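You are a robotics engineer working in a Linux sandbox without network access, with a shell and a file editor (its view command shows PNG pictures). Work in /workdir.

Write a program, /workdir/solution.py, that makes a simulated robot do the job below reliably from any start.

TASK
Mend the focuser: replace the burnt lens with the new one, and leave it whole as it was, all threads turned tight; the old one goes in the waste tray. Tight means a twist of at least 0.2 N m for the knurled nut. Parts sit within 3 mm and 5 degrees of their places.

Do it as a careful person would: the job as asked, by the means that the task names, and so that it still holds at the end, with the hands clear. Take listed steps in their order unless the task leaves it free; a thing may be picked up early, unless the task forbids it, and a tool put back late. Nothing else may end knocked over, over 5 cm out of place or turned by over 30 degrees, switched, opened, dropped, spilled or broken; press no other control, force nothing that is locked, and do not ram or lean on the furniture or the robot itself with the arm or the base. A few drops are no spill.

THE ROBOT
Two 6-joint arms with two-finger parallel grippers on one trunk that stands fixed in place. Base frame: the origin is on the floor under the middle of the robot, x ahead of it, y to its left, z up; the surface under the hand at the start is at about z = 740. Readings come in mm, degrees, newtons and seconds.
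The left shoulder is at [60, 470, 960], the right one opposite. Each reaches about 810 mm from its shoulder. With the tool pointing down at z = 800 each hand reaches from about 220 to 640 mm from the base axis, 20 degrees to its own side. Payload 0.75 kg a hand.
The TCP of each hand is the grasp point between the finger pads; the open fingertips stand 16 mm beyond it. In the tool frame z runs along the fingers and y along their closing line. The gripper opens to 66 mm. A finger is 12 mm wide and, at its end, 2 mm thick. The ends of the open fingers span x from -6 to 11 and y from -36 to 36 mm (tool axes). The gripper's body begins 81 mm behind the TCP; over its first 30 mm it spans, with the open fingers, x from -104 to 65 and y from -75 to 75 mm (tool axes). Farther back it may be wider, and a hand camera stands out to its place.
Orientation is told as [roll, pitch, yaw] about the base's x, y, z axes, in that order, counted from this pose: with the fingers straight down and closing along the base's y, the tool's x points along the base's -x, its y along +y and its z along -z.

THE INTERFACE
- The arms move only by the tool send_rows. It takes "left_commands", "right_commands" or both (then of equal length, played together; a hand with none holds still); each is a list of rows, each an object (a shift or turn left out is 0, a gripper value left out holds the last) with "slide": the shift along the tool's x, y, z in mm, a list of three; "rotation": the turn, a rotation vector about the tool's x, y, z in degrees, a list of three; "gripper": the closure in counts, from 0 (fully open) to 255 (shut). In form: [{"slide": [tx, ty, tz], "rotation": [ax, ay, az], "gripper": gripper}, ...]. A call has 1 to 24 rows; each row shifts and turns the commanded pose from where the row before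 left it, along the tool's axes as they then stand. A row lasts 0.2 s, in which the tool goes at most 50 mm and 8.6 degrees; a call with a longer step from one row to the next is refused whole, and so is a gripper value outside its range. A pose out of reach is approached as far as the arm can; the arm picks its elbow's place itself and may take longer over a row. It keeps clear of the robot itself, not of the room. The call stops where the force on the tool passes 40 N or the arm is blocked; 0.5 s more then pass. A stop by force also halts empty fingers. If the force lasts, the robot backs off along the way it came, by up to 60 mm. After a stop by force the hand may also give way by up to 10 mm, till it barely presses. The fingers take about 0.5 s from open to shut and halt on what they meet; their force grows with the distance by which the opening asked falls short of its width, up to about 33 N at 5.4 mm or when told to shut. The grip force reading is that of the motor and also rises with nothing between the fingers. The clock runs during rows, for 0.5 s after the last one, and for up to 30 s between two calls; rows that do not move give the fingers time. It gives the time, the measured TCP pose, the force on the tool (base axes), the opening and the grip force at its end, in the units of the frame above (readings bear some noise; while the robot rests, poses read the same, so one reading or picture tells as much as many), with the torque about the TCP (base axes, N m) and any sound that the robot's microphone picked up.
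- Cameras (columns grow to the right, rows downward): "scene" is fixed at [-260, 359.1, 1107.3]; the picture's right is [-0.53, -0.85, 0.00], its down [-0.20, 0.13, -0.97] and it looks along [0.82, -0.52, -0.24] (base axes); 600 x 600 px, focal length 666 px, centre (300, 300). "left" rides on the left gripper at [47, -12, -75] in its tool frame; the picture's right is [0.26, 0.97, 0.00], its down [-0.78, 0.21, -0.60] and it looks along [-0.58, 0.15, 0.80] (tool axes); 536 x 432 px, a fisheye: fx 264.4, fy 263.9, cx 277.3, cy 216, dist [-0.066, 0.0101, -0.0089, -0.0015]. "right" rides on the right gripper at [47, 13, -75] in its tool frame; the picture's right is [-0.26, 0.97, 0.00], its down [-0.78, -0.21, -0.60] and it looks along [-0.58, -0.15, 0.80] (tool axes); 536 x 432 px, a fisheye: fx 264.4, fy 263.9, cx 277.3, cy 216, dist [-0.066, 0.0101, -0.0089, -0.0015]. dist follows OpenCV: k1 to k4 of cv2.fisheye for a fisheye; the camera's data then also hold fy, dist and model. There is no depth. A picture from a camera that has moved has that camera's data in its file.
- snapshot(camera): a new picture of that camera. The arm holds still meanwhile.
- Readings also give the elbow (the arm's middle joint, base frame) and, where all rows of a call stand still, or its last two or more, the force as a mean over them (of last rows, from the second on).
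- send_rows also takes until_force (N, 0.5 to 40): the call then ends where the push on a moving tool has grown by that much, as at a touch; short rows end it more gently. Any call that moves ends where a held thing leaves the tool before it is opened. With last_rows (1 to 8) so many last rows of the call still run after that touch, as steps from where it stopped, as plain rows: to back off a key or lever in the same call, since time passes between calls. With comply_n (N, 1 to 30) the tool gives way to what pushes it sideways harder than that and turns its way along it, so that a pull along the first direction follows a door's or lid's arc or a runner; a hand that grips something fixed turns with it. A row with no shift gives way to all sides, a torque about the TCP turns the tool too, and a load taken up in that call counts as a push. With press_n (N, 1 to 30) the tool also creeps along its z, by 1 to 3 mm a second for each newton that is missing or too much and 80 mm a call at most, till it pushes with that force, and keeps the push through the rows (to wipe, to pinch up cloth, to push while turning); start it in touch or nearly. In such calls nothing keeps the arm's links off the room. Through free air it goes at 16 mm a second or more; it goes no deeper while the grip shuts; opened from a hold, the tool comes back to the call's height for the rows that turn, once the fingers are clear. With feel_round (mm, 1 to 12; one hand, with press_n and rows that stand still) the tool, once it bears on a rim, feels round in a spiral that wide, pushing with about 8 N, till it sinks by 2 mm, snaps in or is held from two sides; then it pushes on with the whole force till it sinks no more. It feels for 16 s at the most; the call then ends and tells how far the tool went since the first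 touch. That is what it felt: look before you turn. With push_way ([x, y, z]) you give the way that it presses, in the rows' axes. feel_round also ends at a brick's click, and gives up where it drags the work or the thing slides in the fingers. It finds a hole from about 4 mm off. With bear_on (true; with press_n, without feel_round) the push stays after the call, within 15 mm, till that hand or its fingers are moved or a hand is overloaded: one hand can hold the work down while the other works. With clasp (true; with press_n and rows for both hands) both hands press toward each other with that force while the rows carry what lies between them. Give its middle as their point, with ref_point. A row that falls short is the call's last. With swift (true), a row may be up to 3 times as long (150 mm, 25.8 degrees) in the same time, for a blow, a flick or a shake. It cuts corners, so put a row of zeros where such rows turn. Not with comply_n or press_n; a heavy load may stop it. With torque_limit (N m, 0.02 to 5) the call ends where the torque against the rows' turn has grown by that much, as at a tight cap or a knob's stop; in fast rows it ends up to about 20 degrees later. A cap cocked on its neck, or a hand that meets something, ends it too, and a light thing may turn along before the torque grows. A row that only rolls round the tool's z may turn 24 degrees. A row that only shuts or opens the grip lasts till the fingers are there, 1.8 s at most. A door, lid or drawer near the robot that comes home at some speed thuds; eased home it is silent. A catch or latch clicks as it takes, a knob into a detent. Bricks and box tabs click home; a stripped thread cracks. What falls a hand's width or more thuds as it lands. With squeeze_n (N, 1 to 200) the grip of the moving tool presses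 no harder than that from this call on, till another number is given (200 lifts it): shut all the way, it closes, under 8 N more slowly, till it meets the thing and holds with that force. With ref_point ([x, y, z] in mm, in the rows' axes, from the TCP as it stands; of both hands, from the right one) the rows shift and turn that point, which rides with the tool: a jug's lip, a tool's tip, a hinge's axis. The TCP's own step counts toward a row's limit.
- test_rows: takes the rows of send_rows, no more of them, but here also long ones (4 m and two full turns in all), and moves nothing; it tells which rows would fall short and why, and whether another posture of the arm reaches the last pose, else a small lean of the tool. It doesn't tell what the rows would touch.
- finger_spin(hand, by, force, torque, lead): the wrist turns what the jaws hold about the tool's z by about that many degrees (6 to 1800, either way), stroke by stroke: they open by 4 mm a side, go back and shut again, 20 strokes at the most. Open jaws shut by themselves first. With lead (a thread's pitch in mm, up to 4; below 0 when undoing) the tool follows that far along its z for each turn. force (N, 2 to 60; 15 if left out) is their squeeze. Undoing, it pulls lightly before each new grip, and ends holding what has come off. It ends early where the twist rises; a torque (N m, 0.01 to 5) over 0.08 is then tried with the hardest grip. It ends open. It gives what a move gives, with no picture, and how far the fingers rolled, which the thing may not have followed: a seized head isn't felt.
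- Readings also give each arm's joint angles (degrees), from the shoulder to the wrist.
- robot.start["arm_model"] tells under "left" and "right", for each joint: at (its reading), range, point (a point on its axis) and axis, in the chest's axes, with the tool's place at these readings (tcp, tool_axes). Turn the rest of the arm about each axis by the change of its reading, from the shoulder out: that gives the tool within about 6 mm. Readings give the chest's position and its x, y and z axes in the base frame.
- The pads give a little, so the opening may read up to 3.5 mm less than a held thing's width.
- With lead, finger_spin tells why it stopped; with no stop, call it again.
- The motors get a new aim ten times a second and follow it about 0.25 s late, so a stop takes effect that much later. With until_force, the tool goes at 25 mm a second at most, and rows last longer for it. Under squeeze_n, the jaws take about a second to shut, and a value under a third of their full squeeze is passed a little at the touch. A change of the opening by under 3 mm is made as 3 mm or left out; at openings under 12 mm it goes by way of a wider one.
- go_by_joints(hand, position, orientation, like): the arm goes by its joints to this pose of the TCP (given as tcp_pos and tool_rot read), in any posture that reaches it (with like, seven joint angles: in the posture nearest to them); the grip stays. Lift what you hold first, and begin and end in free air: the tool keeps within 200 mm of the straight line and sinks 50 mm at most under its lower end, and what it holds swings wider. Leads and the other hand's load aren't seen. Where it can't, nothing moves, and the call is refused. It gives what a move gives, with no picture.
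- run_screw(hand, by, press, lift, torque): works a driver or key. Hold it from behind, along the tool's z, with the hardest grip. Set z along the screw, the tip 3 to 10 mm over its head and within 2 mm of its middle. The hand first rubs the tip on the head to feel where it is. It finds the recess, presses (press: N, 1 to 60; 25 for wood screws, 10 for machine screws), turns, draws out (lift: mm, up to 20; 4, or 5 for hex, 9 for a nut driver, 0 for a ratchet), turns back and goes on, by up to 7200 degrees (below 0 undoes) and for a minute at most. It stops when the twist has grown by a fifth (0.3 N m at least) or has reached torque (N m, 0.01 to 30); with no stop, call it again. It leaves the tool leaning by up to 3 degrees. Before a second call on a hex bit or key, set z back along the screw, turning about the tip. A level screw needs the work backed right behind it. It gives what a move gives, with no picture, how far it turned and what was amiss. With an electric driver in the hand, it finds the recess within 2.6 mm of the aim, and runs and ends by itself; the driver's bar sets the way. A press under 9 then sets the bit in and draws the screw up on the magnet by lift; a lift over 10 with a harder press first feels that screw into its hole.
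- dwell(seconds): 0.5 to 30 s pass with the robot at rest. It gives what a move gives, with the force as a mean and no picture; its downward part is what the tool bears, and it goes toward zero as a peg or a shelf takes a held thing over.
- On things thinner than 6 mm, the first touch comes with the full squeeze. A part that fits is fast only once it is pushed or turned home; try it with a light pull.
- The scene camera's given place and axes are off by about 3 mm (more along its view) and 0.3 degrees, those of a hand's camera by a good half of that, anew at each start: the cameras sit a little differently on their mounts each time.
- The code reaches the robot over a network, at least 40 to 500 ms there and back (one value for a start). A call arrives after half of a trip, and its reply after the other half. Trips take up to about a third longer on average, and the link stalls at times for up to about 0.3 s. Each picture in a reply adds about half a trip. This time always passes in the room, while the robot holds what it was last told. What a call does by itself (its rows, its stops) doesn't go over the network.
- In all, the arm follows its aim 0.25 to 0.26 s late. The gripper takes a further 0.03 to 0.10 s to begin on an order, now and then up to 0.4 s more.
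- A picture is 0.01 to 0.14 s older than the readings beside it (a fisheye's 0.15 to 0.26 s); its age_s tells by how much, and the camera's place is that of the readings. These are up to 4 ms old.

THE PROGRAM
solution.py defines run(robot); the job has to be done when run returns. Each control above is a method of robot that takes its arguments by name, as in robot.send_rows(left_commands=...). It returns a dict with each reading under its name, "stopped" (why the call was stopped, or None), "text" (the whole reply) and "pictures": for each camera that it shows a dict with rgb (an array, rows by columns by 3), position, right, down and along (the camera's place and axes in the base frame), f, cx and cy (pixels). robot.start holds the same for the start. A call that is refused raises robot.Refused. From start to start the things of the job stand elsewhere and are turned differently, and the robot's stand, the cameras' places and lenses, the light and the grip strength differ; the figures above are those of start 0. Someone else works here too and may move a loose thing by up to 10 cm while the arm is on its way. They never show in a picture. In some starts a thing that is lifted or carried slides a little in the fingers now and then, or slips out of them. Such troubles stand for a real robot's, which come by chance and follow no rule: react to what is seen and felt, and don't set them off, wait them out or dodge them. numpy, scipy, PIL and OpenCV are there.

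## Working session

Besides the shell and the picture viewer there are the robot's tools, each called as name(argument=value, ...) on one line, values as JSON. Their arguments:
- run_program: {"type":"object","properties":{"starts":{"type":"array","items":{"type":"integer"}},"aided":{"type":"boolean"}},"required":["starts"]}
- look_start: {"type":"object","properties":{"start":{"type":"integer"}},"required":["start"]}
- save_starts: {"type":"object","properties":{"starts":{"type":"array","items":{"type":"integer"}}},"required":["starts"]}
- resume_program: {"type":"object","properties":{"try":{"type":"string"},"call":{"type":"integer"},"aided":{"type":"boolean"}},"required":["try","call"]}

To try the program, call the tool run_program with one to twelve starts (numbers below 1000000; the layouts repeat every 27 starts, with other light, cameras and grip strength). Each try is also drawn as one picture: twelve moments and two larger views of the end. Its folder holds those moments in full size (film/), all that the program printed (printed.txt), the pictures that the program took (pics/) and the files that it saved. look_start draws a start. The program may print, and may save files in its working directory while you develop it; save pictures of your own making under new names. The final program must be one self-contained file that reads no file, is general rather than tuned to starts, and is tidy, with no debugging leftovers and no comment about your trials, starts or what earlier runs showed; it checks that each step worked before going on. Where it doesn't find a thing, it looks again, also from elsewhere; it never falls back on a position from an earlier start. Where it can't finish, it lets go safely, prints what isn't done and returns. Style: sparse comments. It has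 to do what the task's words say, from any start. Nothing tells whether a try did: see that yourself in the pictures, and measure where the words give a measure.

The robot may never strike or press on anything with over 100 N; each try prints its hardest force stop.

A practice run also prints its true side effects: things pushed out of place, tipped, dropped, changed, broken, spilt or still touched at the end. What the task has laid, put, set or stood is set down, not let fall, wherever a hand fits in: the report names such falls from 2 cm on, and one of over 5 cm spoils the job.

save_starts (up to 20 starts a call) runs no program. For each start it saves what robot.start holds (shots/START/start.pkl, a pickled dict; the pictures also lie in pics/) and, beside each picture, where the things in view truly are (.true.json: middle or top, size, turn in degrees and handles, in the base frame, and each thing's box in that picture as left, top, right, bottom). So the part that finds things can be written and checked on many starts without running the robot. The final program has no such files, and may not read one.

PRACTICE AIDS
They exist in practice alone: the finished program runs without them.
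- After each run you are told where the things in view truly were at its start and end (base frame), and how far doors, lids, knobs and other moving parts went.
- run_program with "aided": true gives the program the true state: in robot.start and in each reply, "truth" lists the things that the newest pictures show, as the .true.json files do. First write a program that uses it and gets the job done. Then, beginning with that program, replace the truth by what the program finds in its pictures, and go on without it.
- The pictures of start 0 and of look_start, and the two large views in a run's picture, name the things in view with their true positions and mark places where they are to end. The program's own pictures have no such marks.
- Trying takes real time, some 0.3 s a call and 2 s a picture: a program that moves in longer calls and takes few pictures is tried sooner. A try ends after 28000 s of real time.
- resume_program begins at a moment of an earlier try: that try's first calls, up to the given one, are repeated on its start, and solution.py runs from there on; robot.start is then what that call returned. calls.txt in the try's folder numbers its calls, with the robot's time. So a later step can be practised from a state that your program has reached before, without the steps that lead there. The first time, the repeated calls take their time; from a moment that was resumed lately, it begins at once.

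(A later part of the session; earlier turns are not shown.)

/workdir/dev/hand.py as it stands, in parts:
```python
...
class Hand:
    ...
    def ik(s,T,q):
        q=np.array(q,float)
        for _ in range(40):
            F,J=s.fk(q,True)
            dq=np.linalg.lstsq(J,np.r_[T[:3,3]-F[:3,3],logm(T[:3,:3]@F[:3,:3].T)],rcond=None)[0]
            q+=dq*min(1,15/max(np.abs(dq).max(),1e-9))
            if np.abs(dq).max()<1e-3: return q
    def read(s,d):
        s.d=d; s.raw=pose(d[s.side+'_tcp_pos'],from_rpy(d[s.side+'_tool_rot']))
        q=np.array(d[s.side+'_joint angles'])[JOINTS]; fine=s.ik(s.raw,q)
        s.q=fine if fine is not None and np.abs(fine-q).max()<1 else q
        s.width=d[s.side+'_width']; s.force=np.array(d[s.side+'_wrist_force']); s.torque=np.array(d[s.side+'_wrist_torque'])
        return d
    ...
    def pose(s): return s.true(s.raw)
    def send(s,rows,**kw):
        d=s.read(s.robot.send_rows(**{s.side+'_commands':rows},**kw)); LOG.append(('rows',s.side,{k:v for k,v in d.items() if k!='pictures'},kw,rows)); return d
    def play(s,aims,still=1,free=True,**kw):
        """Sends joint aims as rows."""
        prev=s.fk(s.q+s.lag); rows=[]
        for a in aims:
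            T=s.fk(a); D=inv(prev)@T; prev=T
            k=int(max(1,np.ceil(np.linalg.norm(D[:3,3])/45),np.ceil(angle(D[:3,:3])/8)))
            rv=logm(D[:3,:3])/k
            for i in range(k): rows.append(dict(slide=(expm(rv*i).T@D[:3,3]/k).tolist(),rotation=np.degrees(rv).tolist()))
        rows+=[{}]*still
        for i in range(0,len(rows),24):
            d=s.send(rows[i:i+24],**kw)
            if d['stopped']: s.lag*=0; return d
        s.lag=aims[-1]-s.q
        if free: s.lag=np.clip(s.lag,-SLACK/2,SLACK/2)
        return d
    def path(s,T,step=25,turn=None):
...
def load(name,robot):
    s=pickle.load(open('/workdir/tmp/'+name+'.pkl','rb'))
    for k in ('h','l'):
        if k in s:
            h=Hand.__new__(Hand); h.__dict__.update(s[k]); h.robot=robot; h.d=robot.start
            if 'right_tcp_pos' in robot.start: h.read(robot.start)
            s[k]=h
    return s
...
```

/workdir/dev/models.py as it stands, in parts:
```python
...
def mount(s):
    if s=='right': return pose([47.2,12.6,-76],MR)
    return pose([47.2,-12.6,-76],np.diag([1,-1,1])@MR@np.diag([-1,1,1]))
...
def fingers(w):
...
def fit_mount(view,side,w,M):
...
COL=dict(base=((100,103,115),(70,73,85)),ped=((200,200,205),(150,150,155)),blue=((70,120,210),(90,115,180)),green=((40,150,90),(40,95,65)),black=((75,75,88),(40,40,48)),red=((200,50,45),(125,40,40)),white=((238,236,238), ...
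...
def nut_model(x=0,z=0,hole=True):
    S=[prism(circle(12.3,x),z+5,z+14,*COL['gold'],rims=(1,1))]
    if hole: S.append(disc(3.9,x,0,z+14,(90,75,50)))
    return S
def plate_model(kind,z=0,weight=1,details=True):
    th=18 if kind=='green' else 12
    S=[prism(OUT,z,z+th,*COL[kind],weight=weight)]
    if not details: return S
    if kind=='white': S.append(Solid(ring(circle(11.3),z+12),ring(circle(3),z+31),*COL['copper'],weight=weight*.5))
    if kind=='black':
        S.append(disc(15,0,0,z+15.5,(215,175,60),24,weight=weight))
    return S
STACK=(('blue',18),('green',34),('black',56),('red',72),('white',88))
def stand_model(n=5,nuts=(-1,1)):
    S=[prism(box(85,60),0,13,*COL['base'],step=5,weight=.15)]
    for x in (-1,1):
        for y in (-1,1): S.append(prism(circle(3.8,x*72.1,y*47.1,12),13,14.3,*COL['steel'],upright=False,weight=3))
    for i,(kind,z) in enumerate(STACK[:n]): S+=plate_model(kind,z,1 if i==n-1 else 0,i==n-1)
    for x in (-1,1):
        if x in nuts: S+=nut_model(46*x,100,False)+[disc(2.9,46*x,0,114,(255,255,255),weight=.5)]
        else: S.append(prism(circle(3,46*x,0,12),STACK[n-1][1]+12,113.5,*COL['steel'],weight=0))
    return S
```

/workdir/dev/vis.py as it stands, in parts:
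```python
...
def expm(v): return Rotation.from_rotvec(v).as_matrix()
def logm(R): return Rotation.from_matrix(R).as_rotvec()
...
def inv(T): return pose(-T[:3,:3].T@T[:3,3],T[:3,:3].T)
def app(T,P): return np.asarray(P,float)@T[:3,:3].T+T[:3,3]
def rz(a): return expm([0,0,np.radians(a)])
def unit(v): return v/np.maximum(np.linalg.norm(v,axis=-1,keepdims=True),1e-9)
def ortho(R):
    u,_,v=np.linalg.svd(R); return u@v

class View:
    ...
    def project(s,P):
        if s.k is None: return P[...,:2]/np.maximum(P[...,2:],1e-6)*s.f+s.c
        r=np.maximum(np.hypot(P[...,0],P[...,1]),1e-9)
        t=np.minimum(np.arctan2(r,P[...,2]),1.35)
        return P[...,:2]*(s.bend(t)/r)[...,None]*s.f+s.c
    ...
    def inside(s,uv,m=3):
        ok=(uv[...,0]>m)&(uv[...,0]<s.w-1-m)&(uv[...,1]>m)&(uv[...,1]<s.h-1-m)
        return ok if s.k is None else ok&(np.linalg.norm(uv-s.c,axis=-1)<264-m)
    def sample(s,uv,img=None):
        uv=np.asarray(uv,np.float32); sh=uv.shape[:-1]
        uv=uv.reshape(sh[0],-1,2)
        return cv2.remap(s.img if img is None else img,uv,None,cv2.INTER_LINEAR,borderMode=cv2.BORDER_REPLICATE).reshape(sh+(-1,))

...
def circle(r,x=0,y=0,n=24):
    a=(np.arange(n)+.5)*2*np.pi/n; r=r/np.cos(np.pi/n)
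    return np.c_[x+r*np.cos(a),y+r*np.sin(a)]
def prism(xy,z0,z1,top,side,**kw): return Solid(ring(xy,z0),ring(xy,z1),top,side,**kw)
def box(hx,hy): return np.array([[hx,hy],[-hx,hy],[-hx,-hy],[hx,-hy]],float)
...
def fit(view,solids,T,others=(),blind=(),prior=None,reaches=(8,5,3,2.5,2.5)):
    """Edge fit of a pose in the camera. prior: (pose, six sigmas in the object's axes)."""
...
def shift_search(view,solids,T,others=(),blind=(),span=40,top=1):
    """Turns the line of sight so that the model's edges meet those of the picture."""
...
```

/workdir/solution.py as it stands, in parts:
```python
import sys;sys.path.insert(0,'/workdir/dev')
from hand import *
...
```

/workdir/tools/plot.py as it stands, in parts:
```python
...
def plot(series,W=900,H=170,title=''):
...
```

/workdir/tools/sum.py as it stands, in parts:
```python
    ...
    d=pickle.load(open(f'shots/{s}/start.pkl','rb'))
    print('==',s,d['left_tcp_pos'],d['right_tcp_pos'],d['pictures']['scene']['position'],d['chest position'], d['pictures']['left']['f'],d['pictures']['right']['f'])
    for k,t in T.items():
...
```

View /workdir/tmp/a.png

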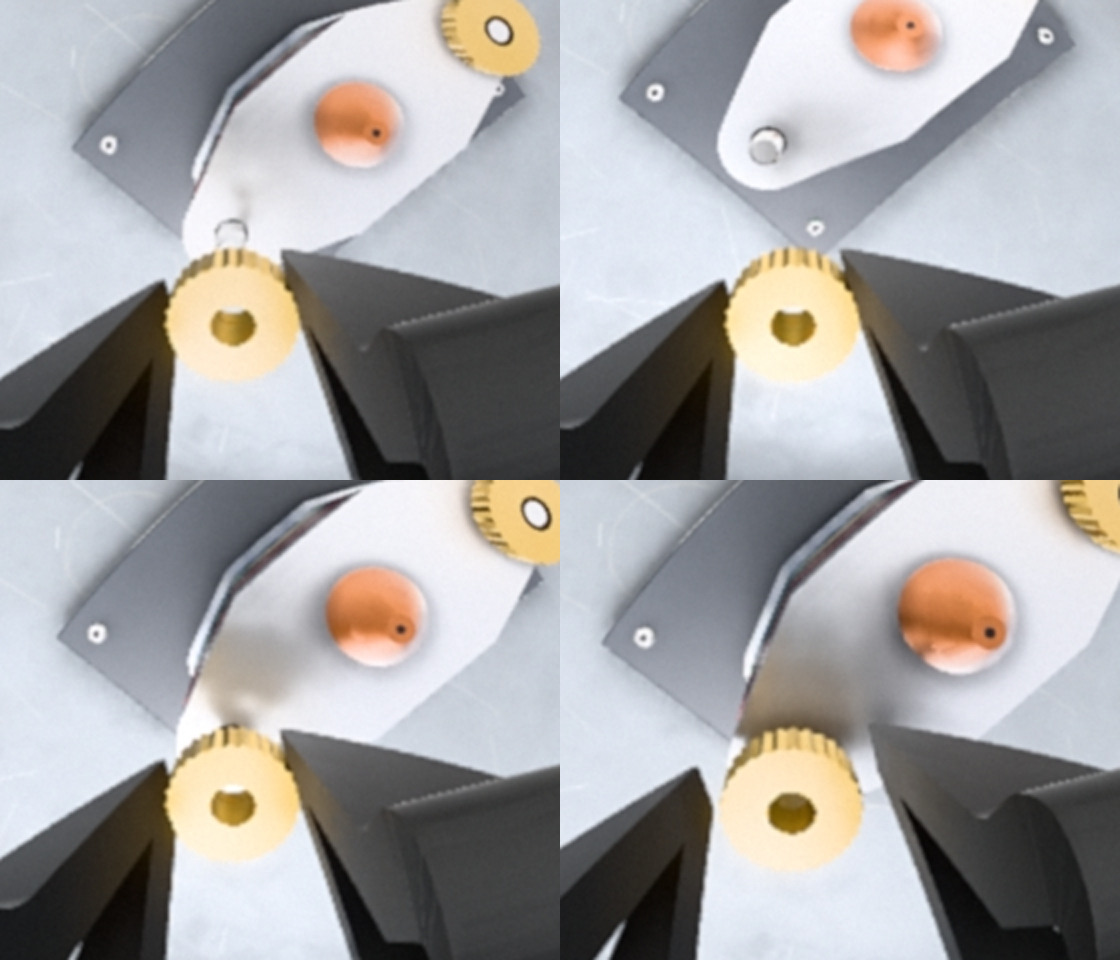

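```bash
cd /workdir; cat > tools/band.py <<'E'
import sys;sys.path.insert(0,'/workdir/dev')
from hand import *
import matplotlib; matplotlib.use('Agg'); import matplotlib.pyplot as plt
class R: pass
r=R(); r.start=pickle.load(open('shots/%s/start.pkl'%sys.argv[2],'rb'))
L=pickle.load(open('runs/%s/log.pkl'%sys.argv[1],'rb'))
h=Hand(r,'right'); C=h.raw.copy(); qa=h.q.copy(); out=[]
for l in L:
    if l[0]!='rows' or l[1]!='right': continue
    q0=h.q.copy()
    for row in l[4]:
        C=C@pose(row.get('slide',(0,0,0)),expm(np.radians(row.get('rotation',(0,0,0))))); qa=h.ik(C,qa)
    h.read(l[2])
    if l[2]['stopped']: C=h.raw.copy(); qa=h.q.copy()
    out.append(np.r_[qa-h.q,h.q-q0,h.width])
o=np.array(out)[int(sys.argv[3]):int(sys.argv[4])]
fig,ax=plt.subplots(5,1,figsize=(15,12))
for j in range(5):
    ax[j].plot(o[:,j],'k-',lw=.5); m=o[:,6+j]
    ax[j].scatter(range(len(o)),o[:,j],c=np.where(m>.03,'r',np.where(m<-.03,'b','gray')),s=8+np.minimum(np.abs(m),1)*100); ax[j].grid()
    for i in np.flatnonzero(o[:,12]<25): ax[j].axvspan(i-.5,i+.5,color='y',alpha=.2)
plt.tight_layout(); plt.savefig('tmp/a.png',dpi=80)
E
python3 tools/band.py 009_start7 7 0 200
```

```text
Traceback (most recent call last):
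  File "/workdir/tools/band.py", line 3, in <module>
    import matplotlib; matplotlib.use('Agg'); import matplotlib.pyplot as plt
    ^^^^^^^^^^^^^^^^^
ModuleNotFoundError: No module named 'matplotlib'
```

View /workdir/tmp/a.png

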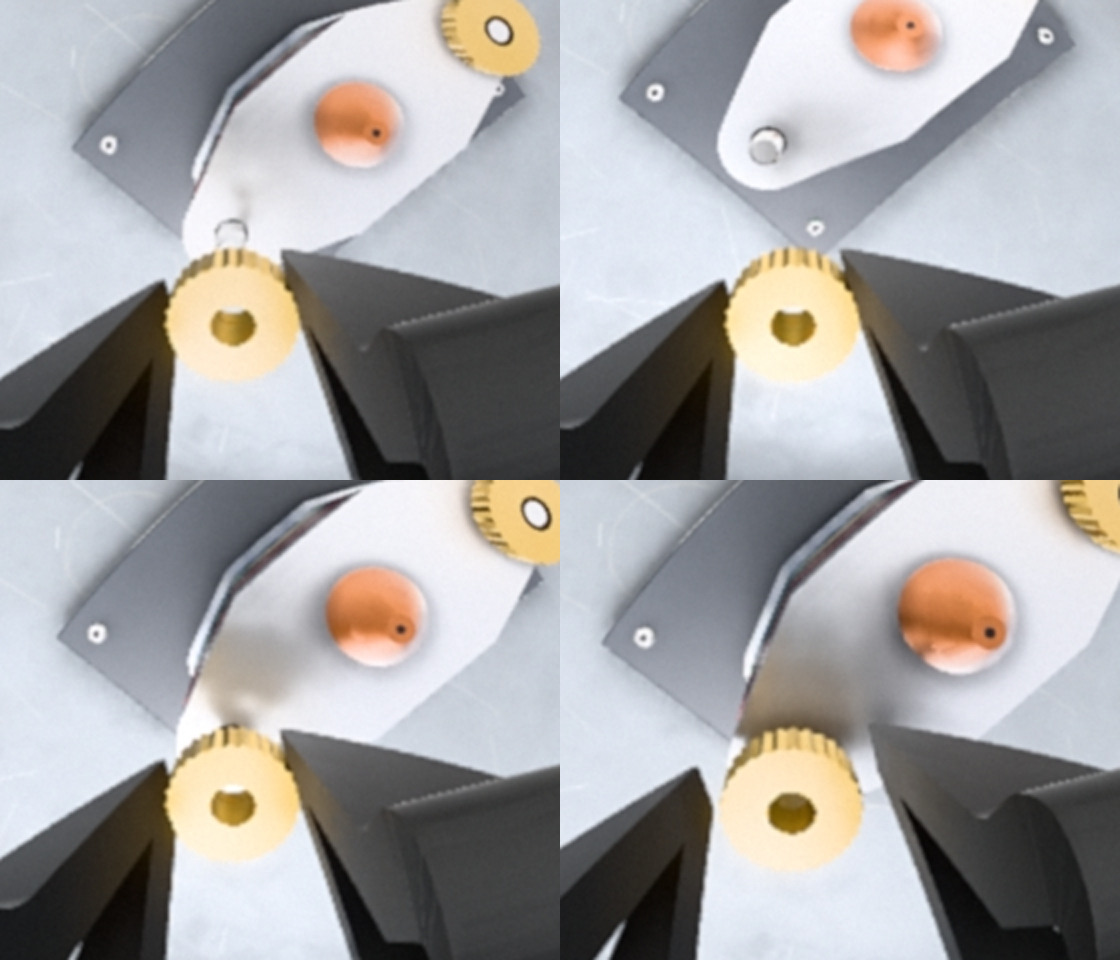

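```bash
cd /workdir; python3 - <<'E'
s=open('tools/band.py').read()
s=s.replace("import matplotlib; matplotlib.use('Agg'); import matplotlib.pyplot as plt\n","")
s=s[:s.index('fig,ax')]+'''
im=np.full((1000,1400,3),255,np.uint8); X=lambda i:int(40+i*1350/len(o))
for j in range(5):
    lo,hi=np.percentile(o[:,j],[1,99]); lo-=.1; hi+=.1; Y=lambda v:int(j*200+190-(v-lo)/(hi-lo)*180)
    for i in np.flatnonzero(o[:,12]<25): cv2.line(im,(X(i),j*200+10),(X(i),j*200+190),(170,240,250),5)
    for v in np.arange(-5,5,.5 if hi-lo>1.5 else .1):
        if lo<v<hi: cv2.line(im,(35,Y(v)),(1400,Y(v)),(220,220,220)); cv2.putText(im,'%.1f'%v,(0,Y(v)+4),0,.4,(0,0,0))
    for i in range(len(o)):
        if i: cv2.line(im,(X(i-1),Y(o[i-1,j])),(X(i),Y(o[i,j])),(120,120,120))
        m=o[i,6+j]; cv2.circle(im,(X(i),Y(o[i,j])),int(2+min(abs(m),1)*5),(0,0,255) if m>.03 else (255,0,0) if m<-.03 else (130,130,130),-1)
cv2.imwrite('tmp/a.png',im)
'''
open('tools/band.py','w').write(s)
E
python3 tools/band.py 009_start7 7 0 200
```

```text
(no output)
```

View /workdir/tmp/a.png

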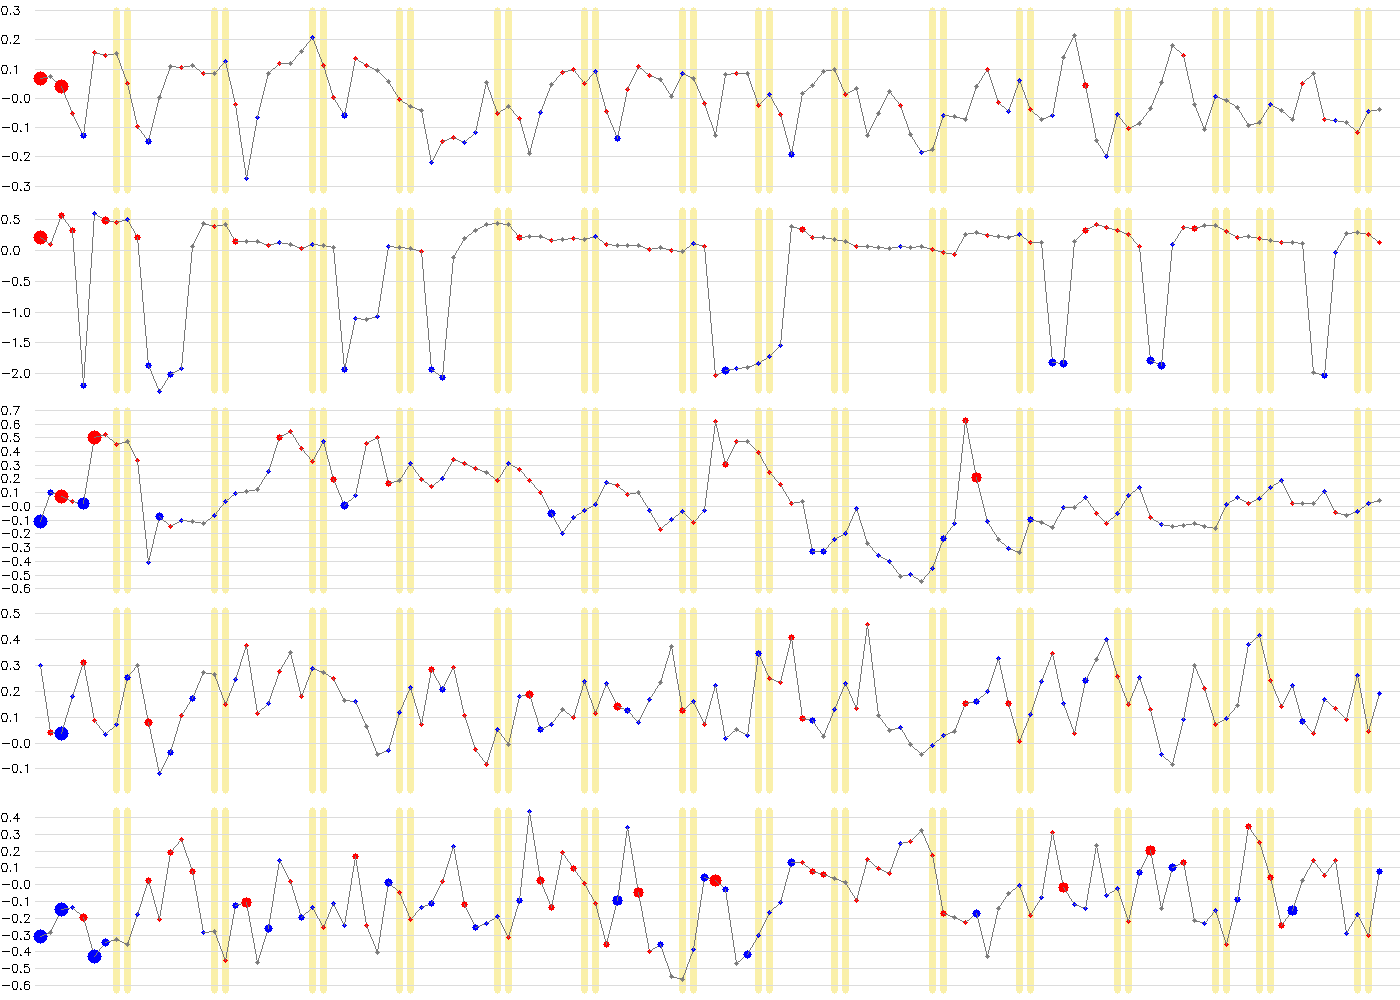

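```bash
cd /workdir; cat > tools/rect.py <<'E'
import sys;sys.path.insert(0,'/workdir/dev')
from hand import *
ims=[]
for n in sys.argv[1:]:
    st=pickle.load(open('shots/%s/start.pkl'%n,'rb')); row=[]
    X,Y=np.meshgrid(np.arange(900,50,-4.),np.arange(600,-900,-4.),indexing='ij'); P=np.stack([X,Y,X*0+740],-1)
    for c in ('left','right','scene'):
        v=View(st['pictures'][c]); Pc=app(inv(v.T),P); uv=v.project(Pc); im=v.sample(uv,v.rgb).copy(); im[~v.inside(uv)|(Pc[...,2]<0)]=0
        im=im[:,:,::-1].copy()
        for x in range(100,900,100): cv2.putText(im,str(x),(0,int((900-x)/4)),0,.3,(0,255,255))
        for y in range(-800,600,200): cv2.putText(im,str(y),(int((600-y)/4),210),0,.3,(0,255,255))
        cv2.circle(im,(int((600+470)/4),int(840/4)),int(570/4),(0,255,0)); cv2.circle(im,(int((600-470)/4),int(840/4)),int(570/4),(0,255,0))
        row.append(im)
    ims.append(np.hstack(row)); print(n,st['left_tcp_pos'],st['right_tcp_pos'])
cv2.imwrite('tmp/a.png',np.vstack(ims))
E
python3 tools/rect.py 0 5 8 11 15 21
```

```text
0 [353.7, 23.9, 1001.0] [425.5, -426.4, 1044.9]
5 [338.3, 105.4, 1032.8] [322.6, -147.0, 1051.3]
8 [393.5, 301.7, 1052.5] [344.5, -80.8, 1001.7]
11 [277.6, 83.7, 1072.5] [347.2, -233.4, 1089.8]
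15 [354.1, 4.8, 1001.0] [287.9, -344.3, 1051.2]
21 [354.0, 10.8, 1000.6] [412.0, -362.6, 1098.3]
```

View /workdir/tmp/a.png

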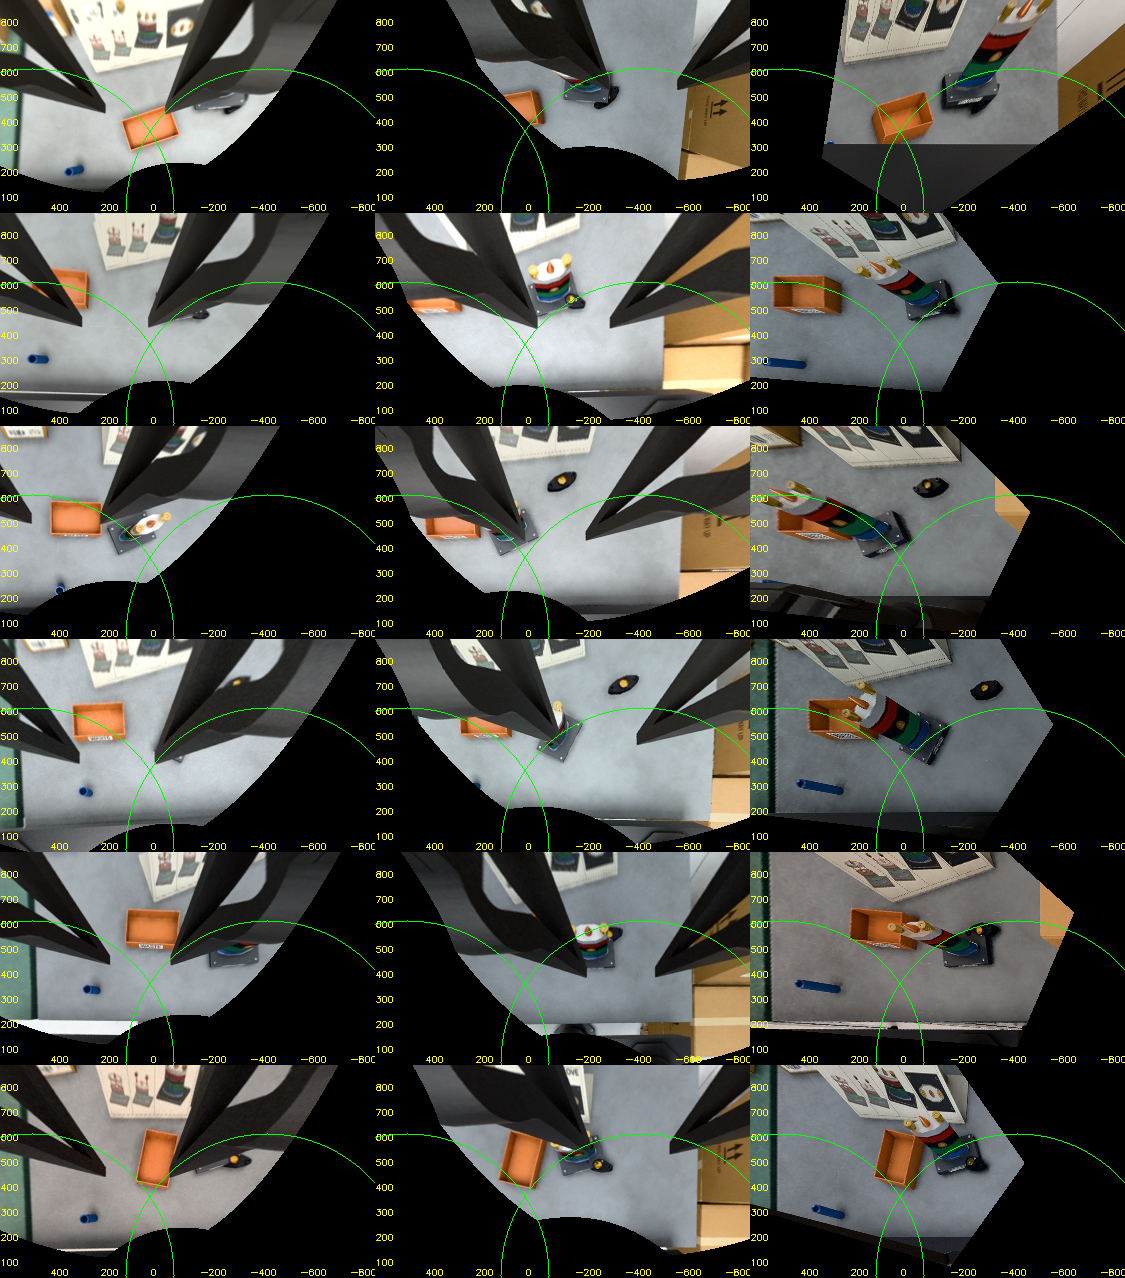

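```bash
cd /workdir; cat > dev/hand.py <<'E'
from models import *
from dbg import *  #dbg
TOP=740.
DOWN=np.diag([-1.,1,-1]); JOINTS=[0,1,3,4,5,6]
SLACK=np.array([.3,2.4,.9,.3,.45,.3])
TIP=15.85
def from_rpy(rpy): return Rotation.from_euler('xyz',rpy,degrees=True).as_matrix()@DOWN
def yaw_of(R): return np.degrees(np.arctan2(R[1,0],R[0,0]))
def tool_yaw(T): return yaw_of(T[:3,:3]@DOWN)
def wrap(a,period=360): return (a+period/2)%period-period/2
def angle(R): return np.degrees(np.linalg.norm(logm(R)))
def tool_at(p,yaw): return pose(p,rz(yaw)@DOWN)
def raised(T,z): return pose([0,0,z])@T
def level(T): return pose(T[:3,3],expm(np.cross(T[:3,2],[0,0,1]))@T[:3,:3])
def jaw(w): return dict(gripper=float(np.clip(255*(1-w/66),0,255)))
class Trouble(Exception): pass

class Hand:
    def __init__(s,robot,side):
        s.robot,s.side=robot,side
        m=robot.start['arm_model'][side]; chest=np.array(robot.start['chest position'])
        s.at=np.array(m['at'])[JOINTS]; s.pts=np.array(m['point'])[JOINTS]+[0,0,chest[2]]; s.axes=unit(np.array(m['axis'])[JOINTS])
        s.home=pose(np.array(m['tcp'])+[0,0,chest[2]],ortho(np.array(m['tool_axes']).T))
        s.shoulder=s.pts[1]; s.spin=np.sign(s.axes[5]@s.home[:3,2])
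        s.dp,s.dR=np.zeros(3),np.eye(3); s.lag=np.zeros(6); s.mount=mount(side)
        s.read(robot.start)
    def fk(s,q,jac=False):
        T=np.eye(4);P,A=[],[]
        for pt,ax,R in zip(s.pts,s.axes,expm(s.axes*np.radians(q-s.at)[:,None])):
            P.append(app(T,pt));A.append(T[:3,:3]@ax);T=T@pose(pt-R@pt,R)
        T=T@s.home
        if not jac: return T
        return T,np.radians(np.vstack([np.cross(A,T[:3,3]-np.array(P)).T,np.array(A).T]))
    def ik(s,T,q):
        q=np.array(q,float)
        for _ in range(40):
            F,J=s.fk(q,True)
            dq=np.linalg.lstsq(J,np.r_[T[:3,3]-F[:3,3],logm(T[:3,:3]@F[:3,:3].T)],rcond=None)[0]
            q+=dq*min(1,15/max(np.abs(dq).max(),1e-9))
            if np.abs(dq).max()<1e-3: return q
    def read(s,d):
        s.raw=pose(d[s.side+'_tcp_pos'],from_rpy(d[s.side+'_tool_rot']))
        q=np.array(d[s.side+'_joint angles'])[JOINTS]; fine=s.ik(s.raw,q)
        s.q=fine if fine is not None and np.abs(fine-q).max()<1 else q
        s.width=d[s.side+'_width']; s.force=np.array(d[s.side+'_wrist_force']); s.torque=np.array(d[s.side+'_wrist_torque'])
        return d
    def true(s,T): return pose(T[:3,3]+s.dp,s.dR@T[:3,:3])
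    def untrue(s,T): return pose(T[:3,3]-s.dp,s.dR.T@T[:3,:3])
    @property
    def pose(s): return s.true(s.raw)
    def send(s,rows,**kw):
        d=s.read(s.robot.send_rows(**{s.side+'_commands':rows},**kw))
        log_rows(s,d,rows,kw)  #dbg
        if d['stopped']: s.lag=np.zeros(6)
        return d
    def play(s,aims,still=1,free=True,**kw):
        """Sends joint aims as rows."""
        prev=s.fk(s.q+s.lag); rows=[]; q0=s.q
        for a in aims:
            T=s.fk(a); D=inv(prev)@T; prev=T
            k=int(max(1,np.ceil(np.linalg.norm(D[:3,3])/45),np.ceil(angle(D[:3,:3])/8)))
            rv=logm(D[:3,:3])/k
            for i in range(k): rows.append(dict(slide=(expm(rv*i).T@D[:3,3]/k).tolist(),rotation=np.degrees(rv).tolist()))
        rows+=[{}]*still
        for i in range(0,len(rows),24):
            d=s.send(rows[i:i+24],**kw)
            if d['stopped']: return d
        s.lag=aims[-1]-s.q
        if free:
            s.lag=np.clip(s.lag,-SLACK/2,SLACK/2)
            if (s.q-q0)[1]*np.sign(s.lag[1])>.25 and abs(s.lag[1])>SLACK[1]/8: s.lag[1]=np.sign(s.lag[1])*SLACK[1]/2
        return d
    def path(s,T,step=25,turn=None):
        A=s.raw; B=s.untrue(T); rv=logm(rz(-(turn or 0))@B[:3,:3]@A[:3,:3].T)
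        n=int(max(1,np.ceil(np.linalg.norm(B[:3,3]-A[:3,3])/step),np.ceil(max(np.degrees(np.linalg.norm(rv)),abs(turn or 0))/7)))
        qs=[s.q]
        for u in np.arange(1,n+1)/n:
            q=s.ik(pose(A[:3,3]+(B[:3,3]-A[:3,3])*u,rz((turn or 0)*u)@expm(rv*u)@A[:3,:3]),qs[-1])
            if q is None or abs(q[5])>max(172,abs(qs[-1][5])) or q[2]<min(18,qs[-1][2]): return None
            qs.append(q)
        return qs
    def move(s,T,step=25,**kw):
        t=wrap(yaw_of(T[:3,:3]@s.pose[:3,:3].T))
        qs=s.path(T,step,t) or s.path(T,step,t-360*np.sign(t))
        if qs is None: raise Trouble('a place is out of reach')
        lag=s.lag.copy(); aims=[]
        for a,b in zip(qs,qs[1:]):
            lag=np.clip(lag+(b-a)*SLACK/.15,-SLACK/2,SLACK/2); aims.append(b+lag)
        return s.play(aims,**kw)
    def error(s,T):
        return T[:3,3]-s.pose[:3,3],np.degrees(logm(T[:3,:3]@s.pose[:3,:3].T))
    def settle(s,T,side=.5,up=2,turn=.6,tries=6):
        for i in range(tries+1):
            dp,dr=s.error(T)
            if np.hypot(*dp[:2])<side and abs(dp[2])<up and np.abs(dr).max()<turn: return True
            if i==tries: return False
            J=s.fk(s.q,True)[1]; W=np.r_[1/side,1/side,1/up,np.full(3,np.degrees(1)/turn)]
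            e=np.r_[dp,s.dR.T@np.radians(dr)]*W; Jw=J*W[:,None]
            cost=np.array([2,2,2,1,1,1.])
            dq=np.linalg.solve(Jw.T@Jw+np.diag(cost**2),Jw.T@e)
            for j in (1,2):
                if dq[j]*s.lag[j]<0 and abs(dq[j])<.15: cost[j]=100
            dq=np.linalg.solve(Jw.T@Jw+np.diag(cost**2),Jw.T@e)
            want=np.clip(s.lag+dq*SLACK/.1,-SLACK/2,SLACK/2)
            s.play([s.q+dq+s.lag+(want-s.lag)*.8])
    def roll_angle(s): return s.q[5]*s.spin
    def roll(s,to,first=(),last=(),rate=23.5,**kw):
        deg=to-s.roll_angle(); n=int(max(1,np.ceil(abs(deg)/rate)))
        aim=s.q+s.lag; aim[5]+=deg*s.spin
        d=s.send(list(first)+[dict(rotation=[0,0,deg/n])]*n+list(last),**kw)
        if not d['stopped']: s.lag=np.clip(aim-s.q,-SLACK/2,SLACK/2)
        return d
    def grip(s,width):
        s.send([jaw(width)]); return s.width
    def look(s,tag=''):
        pic=s.robot.snapshot(camera=s.side)['pictures'][s.side]; v=View(pic)
        v.T=s.pose@s.mount; v.raw=s.raw; v.blind=[(fingers(s.width),inv(s.mount))]
        log_look(s,v,pic,tag)  #dbg
        return v
E
cat > dev/dbg.py <<'E'
import pickle,numpy as np,os,time
np.set_printoptions(precision=2,suppress=True,linewidth=200)
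LOG=[]; LAST={}
def extra(d):
    return [l for l in d['text'].split('\n') if not l.startswith(('left_','right_','chest','clock','stops so')) and 'allow' not in l]
def log_rows(h,d,rows,kw):
    LOG.append(('rows',h.side,{k:v for k,v in d.items() if k!='pictures'},kw,rows)); LAST['d']=d
    if extra(d): print('   !',ncalls(),extra(d))
def log_look(h,v,pic,tag):
    v.n=len([l for l in LOG if l[0]=='look']); v.tag=tag
    LOG.append(('look',h.side,tag,pic,dict(raw=h.raw,dp=h.dp,dR=h.dR,mount=h.mount,width=h.width,n=v.n,truth=LAST.get('d',{}).get('truth'))))
def log_fit(v,name,W,score,e):
    LOG.append(('fit',getattr(v,'n',-1),name,W,score,e))
def ncalls(): return LAST.get('base',0)+len([l for l in LOG if l[0] in('rows','look','call')])
def truth(name): return [(t['centre'],t['yaw'],t['tilt']) for t in LAST.get('d',{}).get('truth',[]) if name in t['name'] and 'centre' in t]
def save(job,name):
    hs=[job.right,job.left]; r=job.robot; job.robot=None
    for h in hs: h.robot=None
    pickle.dump((job,ncalls()),open('ck_'+name+'.pkl','wb')); print('SAVED',name,'call',ncalls(),'clock',LAST.get('d',{}).get('clock'))
    job.robot=r
    for h in hs: h.robot=r
def load(run,name,robot):
    job,LAST['base']=pickle.load(open('/workdir/runs/%s/ck_%s.pkl'%(run,name),'rb'))
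    job.robot=job.right.robot=job.left.robot=robot
    return job
def dump(): pickle.dump(LOG,open('log.pkl','wb'))
E
cat > dev/job.py <<'E'
from hand import *
from scipy.optimize import least_squares
FLAT=[30,30,3,.008,.008,.5]
def locate(v,solids,W,sig,span=0,others=(),top=1,name=''):
    """Fits a thing in a view, beginning at the pose W. Gives its pose and the share of its edges found."""
    C=inv(v.T); T0=C@W; others=[(S,C@P) for S,P in others]
    starts=shift_search(v,solids,T0,others,v.blind,span,top) if span else [T0]
    if span: starts=[pose(T[:3,3],T0[:3,:3]) if sig[3]<.03 else T for T in starts]
    T,score,e=max((fit(v,solids,T,others,v.blind,(T0,sig),(10,6,4,3,2.5) if span>15 else (6,4,3,2.5)) for T in starts),key=lambda r:r[1])
    log_fit(v,name,v.T@T,score,e); W1=v.T@T; print('  see',getattr(v,'n',-1),name,round(score,2),W1[:3,3],round(yaw_of(W1),1),'tilt',np.degrees(W1[:2,2]),'moved',W1[:3,3]-W[:3,3])  #dbg
    return v.T@T,score

class Job:
    def __init__(s,robot):
        s.robot=robot; s.right,s.left=Hand(robot,'right'),Hand(robot,'left')
        s.plates=5; s.nuts={-1:0,1:0}; s.loose={}
    def stand_solids(s,skip=0): return stand_model(s.plates,s.nuts,skip)
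    def travel(s,h,T,high=TOP+175):
        here=h.pose
        if np.linalg.norm(T[:2,3]-here[:2,3])>25:
            if here[2,3]<high-10: h.move(raised(here,high-here[2,3]),still=0)
            if T[2,3]<high-10: h.move(raised(T,high-T[2,3]),step=40,still=0)
        h.move(T)
    def best_yaw(s,h,p,yaw,period=180):
        ahead=np.degrees(np.arctan2(*(p-h.shoulder)[1::-1]))
        return ahead+wrap(yaw-ahead,period)
    def calibrate(s):
        h=s.right; S=s.stand_solids(); seen=[]
        c=s.stand[:3,3]; out=unit((c-h.shoulder)*[1,1,0]); ahead=np.degrees(np.arctan2(out[1],out[0]))
        for turn,back in ((0,20),(-115,40),(115,40)):
            T=tool_at(s.stand[:3,3]-back*out+[0,0,195],ahead+turn)@pose([-30,0,0])
            s.travel(h,T); v=h.look()
            if not seen:
                h.mount,q=fit_mount(v,h.side,h.width,h.mount); v.T=h.pose@h.mount; v.blind=[(fingers(h.width),inv(h.mount))]
            W,score=locate(v,S,s.stand,[30,30,30,.2,.2,.2],40,name='stand')
            seen.append((h.raw,inv(v.T)@W)); s.stand=W
        def model(x):
            pivot=pose([0,0,TIP]); M=pivot@pose(R=expm([x[3],x[4],0]))@inv(pivot)@h.mount
            return [pose(raw[:3,3]+[0,0,x[5]],expm(x[:3])@raw[:3,:3])@M@T for raw,T in seen],M,pose([x[6],x[7],TOP],rz(x[8]))
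        def residual(x):
            Ws,M,W=model(x); D=[pose([0,0,-60])@inv(W)@V@pose([0,0,60]) for V in Ws]
            return np.concatenate([np.r_[d[:3,3]/.7,logm(d[:3,:3])/.003] for d in D]+[x[3:5]/.005,x[2:3]/.05])
        r=least_squares(residual,np.r_[np.zeros(6),s.stand[:2,3],yaw_of(s.stand)],x_scale=[.01]*5+[1]*4); x=r.x
        h.dR,h.dp=expm(x[:3]),np.array([0,0,x[5]]); _,h.mount,s.stand=model(x)
        print('calibrated',np.degrees(x[:5]),x[5:],r.fun)  #dbg
    def see_stand(s,v,skip=0,span=12,sig=(4,4,.7,.004,.004,.05)):
        W,score=locate(v,s.stand_solids(skip),level(s.stand),sig,span,name='stand')
        s.stand=W; return score
    def see_nut(s,h,x):
        v=h.look(); s.see_stand(v)
        N,score=locate(v,nut_model(hole=s.nuts[x]>2),s.stand@pose([46*x,0,100+s.nuts[x]]),[.4,.4,1.5,1e-4,1e-4,1e-4],name='nut')
        s.nuts[x]=float(np.clip((inv(s.stand)@N)[2,3]-100,0,9))
        return N
    def take_nut(s,h,x):
        N=s.see_nut(h,x)
        G=tool_at(app(N,[0,0,4.5+TIP]),tool_yaw(h.pose)); h.settle(G,side=.45,up=2.5,turn=.7)
        e=h.error(G); w=h.grip(0)
        print('take',*e,w,'rise',round(s.nuts[x],1),truth('nut'),truth('stand'))  #dbg
    def undo_nut(s,x):
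        h=s.right; p=app(s.stand,[46*x,0,140])
        s.travel(h,tool_at(p+[0,0,20],s.best_yaw(h,p,90,360))); h.roll(160,first=[jaw(36)],last=[{}])
        s.see_stand(h.look(),span=20)
        h.move(tool_at(app(s.stand,[46*x,0,105+TIP]),tool_yaw(h.pose)))
        for stroke in range(8):
            if stroke: h.roll(160,first=[jaw(34),{}],last=[{},{}])
            s.take_nut(h,x); h.roll(-160); s.nuts[x]=min(7.6,s.nuts[x]+1.1)
        h.move(raised(h.pose,25),step=8); del s.nuts[x]
    def in_hand(s,h,v,solids,guess,name):
        W,score=locate(v,solids,h.pose@guess,[4,4,3,.05,.05,.1],10,name=name)
        print('  in hand',(inv(h.pose)@W)[:3,3],np.degrees(logm(guess[:3,:3].T@(inv(h.pose)@W)[:3,:3])))  #dbg
        return inv(h.pose)@W
    def set_down(s,h,held,W,opening):
        G=W@inv(held); s.travel(h,raised(G,25)); h.move(raised(G,-6),step=5,free=False)
        print('down',h.error(G),h.force,h.lag)  #dbg
        W=h.pose@held; h.grip(opening); h.lag=np.clip(h.lag,-SLACK/2,SLACK/2); h.move(raised(h.pose,40)); return W
    def take_plate(s,h):
        kind,z=STACK[s.plates-1]; c=app(s.stand,[0,0,z]); y=s.best_yaw(h,c,yaw_of(s.stand))
        h.grip(66); s.travel(h,tool_at(app(s.stand,[0,0,190]),y)@pose([-30,0,0])); s.see_stand(h.look(),span=25)
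        h.move(tool_at(app(s.stand,[0,0,145]),y)); s.see_stand(h.look())
        y=s.best_yaw(h,c,yaw_of(s.stand)); G=tool_at(app(s.stand,[0,0,z+3+TIP]),y)@pose([-3,0,0])
        h.move(G,step=12); s.see_stand(h.look()); y=s.best_yaw(h,c,yaw_of(s.stand)); G=tool_at(app(s.stand,[0,0,z+3+TIP]),y)@pose([-3,0,0]); h.settle(G,up=1.5)
        print('plate',h.error(G),h.grip(0)); held=inv(h.pose)@s.stand@pose([0,0,z]); s.plates-=1
        P=h.pose
        for dz in np.arange(15,135-z,15):
            h.move(raised(P,dz),step=5,still=0); print('  lift',h.pose[:3,3]-P[:3,3],h.force,truth('stand'))
        return kind,held
E
python3 - <<'E'
s=open('/workdir/dev/models.py').read()
s=s[:s.index('def stand_model')]+'''def stand_model(n=5,nuts={-1:0,1:0},skip=0):
    S=[prism(box(85,60),0,13,*COL['base'],step=5,weight=.15)]
    for x in (-1,1):
        for y in (-1,1): S.append(prism(circle(3.8,x*72.1,y*47.1,12),13,14.3,*COL['steel'],upright=False,weight=3))
    for i,(kind,z) in enumerate(STACK[:n]): S+=plate_model(kind,z,1 if i==n-1 else 0,i==n-1)
    for x in (-1,1):
        if x in nuts: S+=nut_model(46*x,100+nuts[x],False)
        else: S.append(prism(circle(3,46*x,0,12),STACK[n-1][1]+12,113.5,*COL['steel'],weight=0))
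    return S
'''
open('/workdir/dev/models.py','w').write(s)
E
cat > solution.py <<'E'
import sys;sys.path.insert(0,'/workdir/dev')
from job import *
def run(robot):
  try:
    j=Job(robot); h=j.right
    T={t['name']:t for t in robot.start['truth']}
    c=T['service stand']['centre']; j.stand=pose([c[0],c[1],740],rz(T['service stand']['yaw']))
    j.left.move(tool_at([300,350,1030],0))
    j.calibrate(); save(j,'cal')
    for x,spot in ((-1,(280,-120)),(1,(280,-190))):
        j.undo_nut(x); v=h.look('heldnut')
        held=j.in_hand(h,v,nut_model(),pose([0,0,TIP+4.5],DOWN),'nut')
        W=j.set_down(h,held,pose([*spot,TOP],rz(j.best_yaw(h,np.r_[spot,0],0))),50); j.loose[x]=W
        h.look('nut'); print(truth('nut'))
        save(j,'nut%d'%x)
    for spot in ((330,-290),(430,-400),(300,-420)):
        kind,held=j.take_plate(h); v=h.look('held'+kind); held=j.in_hand(h,v,plate_model(kind),held,kind)
        save(j,'held'+kind)
        W=j.set_down(h,held,pose([*spot,TOP],rz(0))@pose(R=rz(0 if held[0,0]<0 else 180)),66); j.loose[kind]=W
        h.look(kind); h.move(raised(h.pose,50)@pose([-20,0,0],rz(60))); h.look(kind); save(j,'off'+kind)
    j.travel(h,tool_at(app(j.stand,[0,0,190]),-39)@pose([-30,0,0])); j.see_stand(h.look(),span=25)
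    h.move(tool_at(app(j.stand,[0,0,150]),-39)); j.see_stand(h.look())
    h.move(tool_at(app(j.stand,[0,0,150]),50)); j.see_stand(h.look())
    save(j,'bare')
  finally: dump()
E
```

```text
(no output)
```

run_program(starts=[7], aided=true)

```text
start 7: the program ran to its end; ended at 368 s after 253 calls; force stops 10, the hardest at 67 N; side effects: none; picture: runs/011_start7/film.png
truly, at the start (base frame, mm): service stand middle [484.0, -212.0, 797.0], turned -39.0 degrees; collimator middle [484.0, -212.0, 766.0], turned -39.0 degrees; spacer block middle [484.0, -212.0, 785.0], turned -39.0 degrees; lens middle [623.0, -283.0, 748.0], turned -72.0 degrees; cover glass middle [484.0, -212.0, 820.0], turned -39.0 degrees; nozzle plate middle [484.0, -212.0, 843.0], turned -39.0 degrees; knurled nut middle [448.0, -183.0, 847.0], turned -39.0 degrees; knurled nut middle [520.0, -241.0, 847.0], turned -39.0 degrees; burnt lens middle [484.0, -212.0, 804.0], turned -39.0 degrees; waste tray top [510.0, 180.0, 744.0], turned -90.0 degrees; waste tray middle [510.0, 180.0, 755.0], turned -90.0 degrees; cylinder barrel middle [245.0, 240.0, 765.0], turned -81.0 degrees
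truly, at the end (base frame, mm): service stand middle [501.0, -197.0, 797.0], turned -25.0 degrees; collimator middle [501.0, -197.0, 766.0], turned -25.0 degrees; spacer block middle [501.0, -197.0, 785.0], turned -25.0 degrees; lens middle [623.0, -283.0, 748.0], turned -72.0 degrees; cover glass middle [501.0, -197.0, 820.0], turned -25.0 degrees; nozzle plate middle [501.0, -197.0, 843.0], turned -25.0 degrees; knurled nut middle [279.0, -122.0, 747.0], turned 135.0 degrees; knurled nut middle [543.0, -216.0, 848.0], turned 27.0 degrees; burnt lens middle [501.0, -197.0, 804.0], turned -25.0 degrees; waste tray top [510.0, 180.0, 744.0], turned -90.0 degrees; cylinder barrel middle [245.0, 240.0, 765.0], turned -81.0 degrees; leaflet middle [838.0, -130.0, 873.0], turned -93.0 degrees; waste tray middle [510.0, 180.0, 755.0], turned -90.0 degrees
 -226.56  739.53] -38.5 tilt [-0.04 -0.01] moved [-10.18  -1.41   0.01]
   ! 224 ['stopped in row 7 (right hand): the force on the tool passed its limit at 58 N (the readings are from after the stop); the commanded pose is now the measured one']
  see 39 stand 0.07 [ 465.7  -217.6   739.43] -38.0 tilt [0.01 0.04] moved [ 2.31  8.96 -0.1 ]
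   ! 226 ['stopped in row 3 (right hand): the force on the tool passed its limit at 62 N (the readings are from after the stop); the commanded pose is now the measured one']
   ! 227 ['stopped in row 3 (right hand): the force on the tool passed its limit at 53 N (the readings are from after the stop); the commanded pose is now the measured one']
   ! 228 ['stopped in row 3 (right hand): the force on the tool passed its limit at 53 N (the readings are from after the stop); the commanded pose is now the measured one']
   ! 229 ['stopped in row 3 (right hand): the force on the tool passed its limit at 43 N (the readings are from after the stop); the commanded pose is now the measured one']
   ! 230 ['stopped in row 3 (right hand): the force on the tool passed its limit at 47 N (the readings are from after the stop); the commanded pose is now the measured one']
   ! 231 ['stopped in row 3 (right hand): the force on the tool passed its limit at 40 N (the readings are from after the stop); the commanded pose is now the measured one']
plate (array([-10.13,   3.8 , -41.64]), array([-2.88,  4.48,  1.04])) 0.0
  lift [-1.1 -1.  10.4] [-0.2 -0.6 -3.8] [([501.0, -197.0, 797.0], -25.0, 0)]
  lift [-1.3 -0.3 30.3] [-0.2 -0.8 -4.3] [([501.0, -197.0, 797.0], -25.0, 0)]
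  lift [ 0.6 -0.8 44.5] [-0.9  1.  -4.2] [([501.0, -197.0, 797.0], -25.0, 0)]
  lift [-0.1 -0.6 60.8] [-0.3 -0.6 -4. ] [([501.0, -197.0, 797.0], -25.0, 0)]
  lift [-0.1  0.4 74.9] [-0.8 -1.1 -4. ] [([501.0, -197.0, 797.0], -25.0, 0)]
  see 40 black 0.06 [ 462.44 -222.75  870.29] -36.9 tilt [-0.55 -1.17] moved [-3.17 -5.4  -0.03]
  in hand [ 14.09 -16.68  59.02] [1.39 0.38 0.94]
SAVED heldblack call 238 clock 348.1
down (array([6.92, 2.08, 9.02]), array([ 0.26, -1.22, -0.56])) [-0.2 -0.4  2.9] [ 0.3   0.96 -0.19 -0.32 -0.63  0.64]
SAVED offblack call 246 clock 358.7
  see 43 stand 0.01 [ 475.11 -217.91  739.51] -43.7 tilt [ 0. -0.] moved [ 9.41 -0.31  0.08]
  see 44 stand 0.17 [ 474.15 -204.78  739.52] -44.4 tilt [0. 0.] moved [-0.95 13.13  0.02]
  see 45 stand 0.11 [ 465.39 -210.39  739.46] -45.3 tilt [-0.01 -0.03] moved [-8.76 -5.61 -0.07]
SAVED bare call 253 clock 367.4
```

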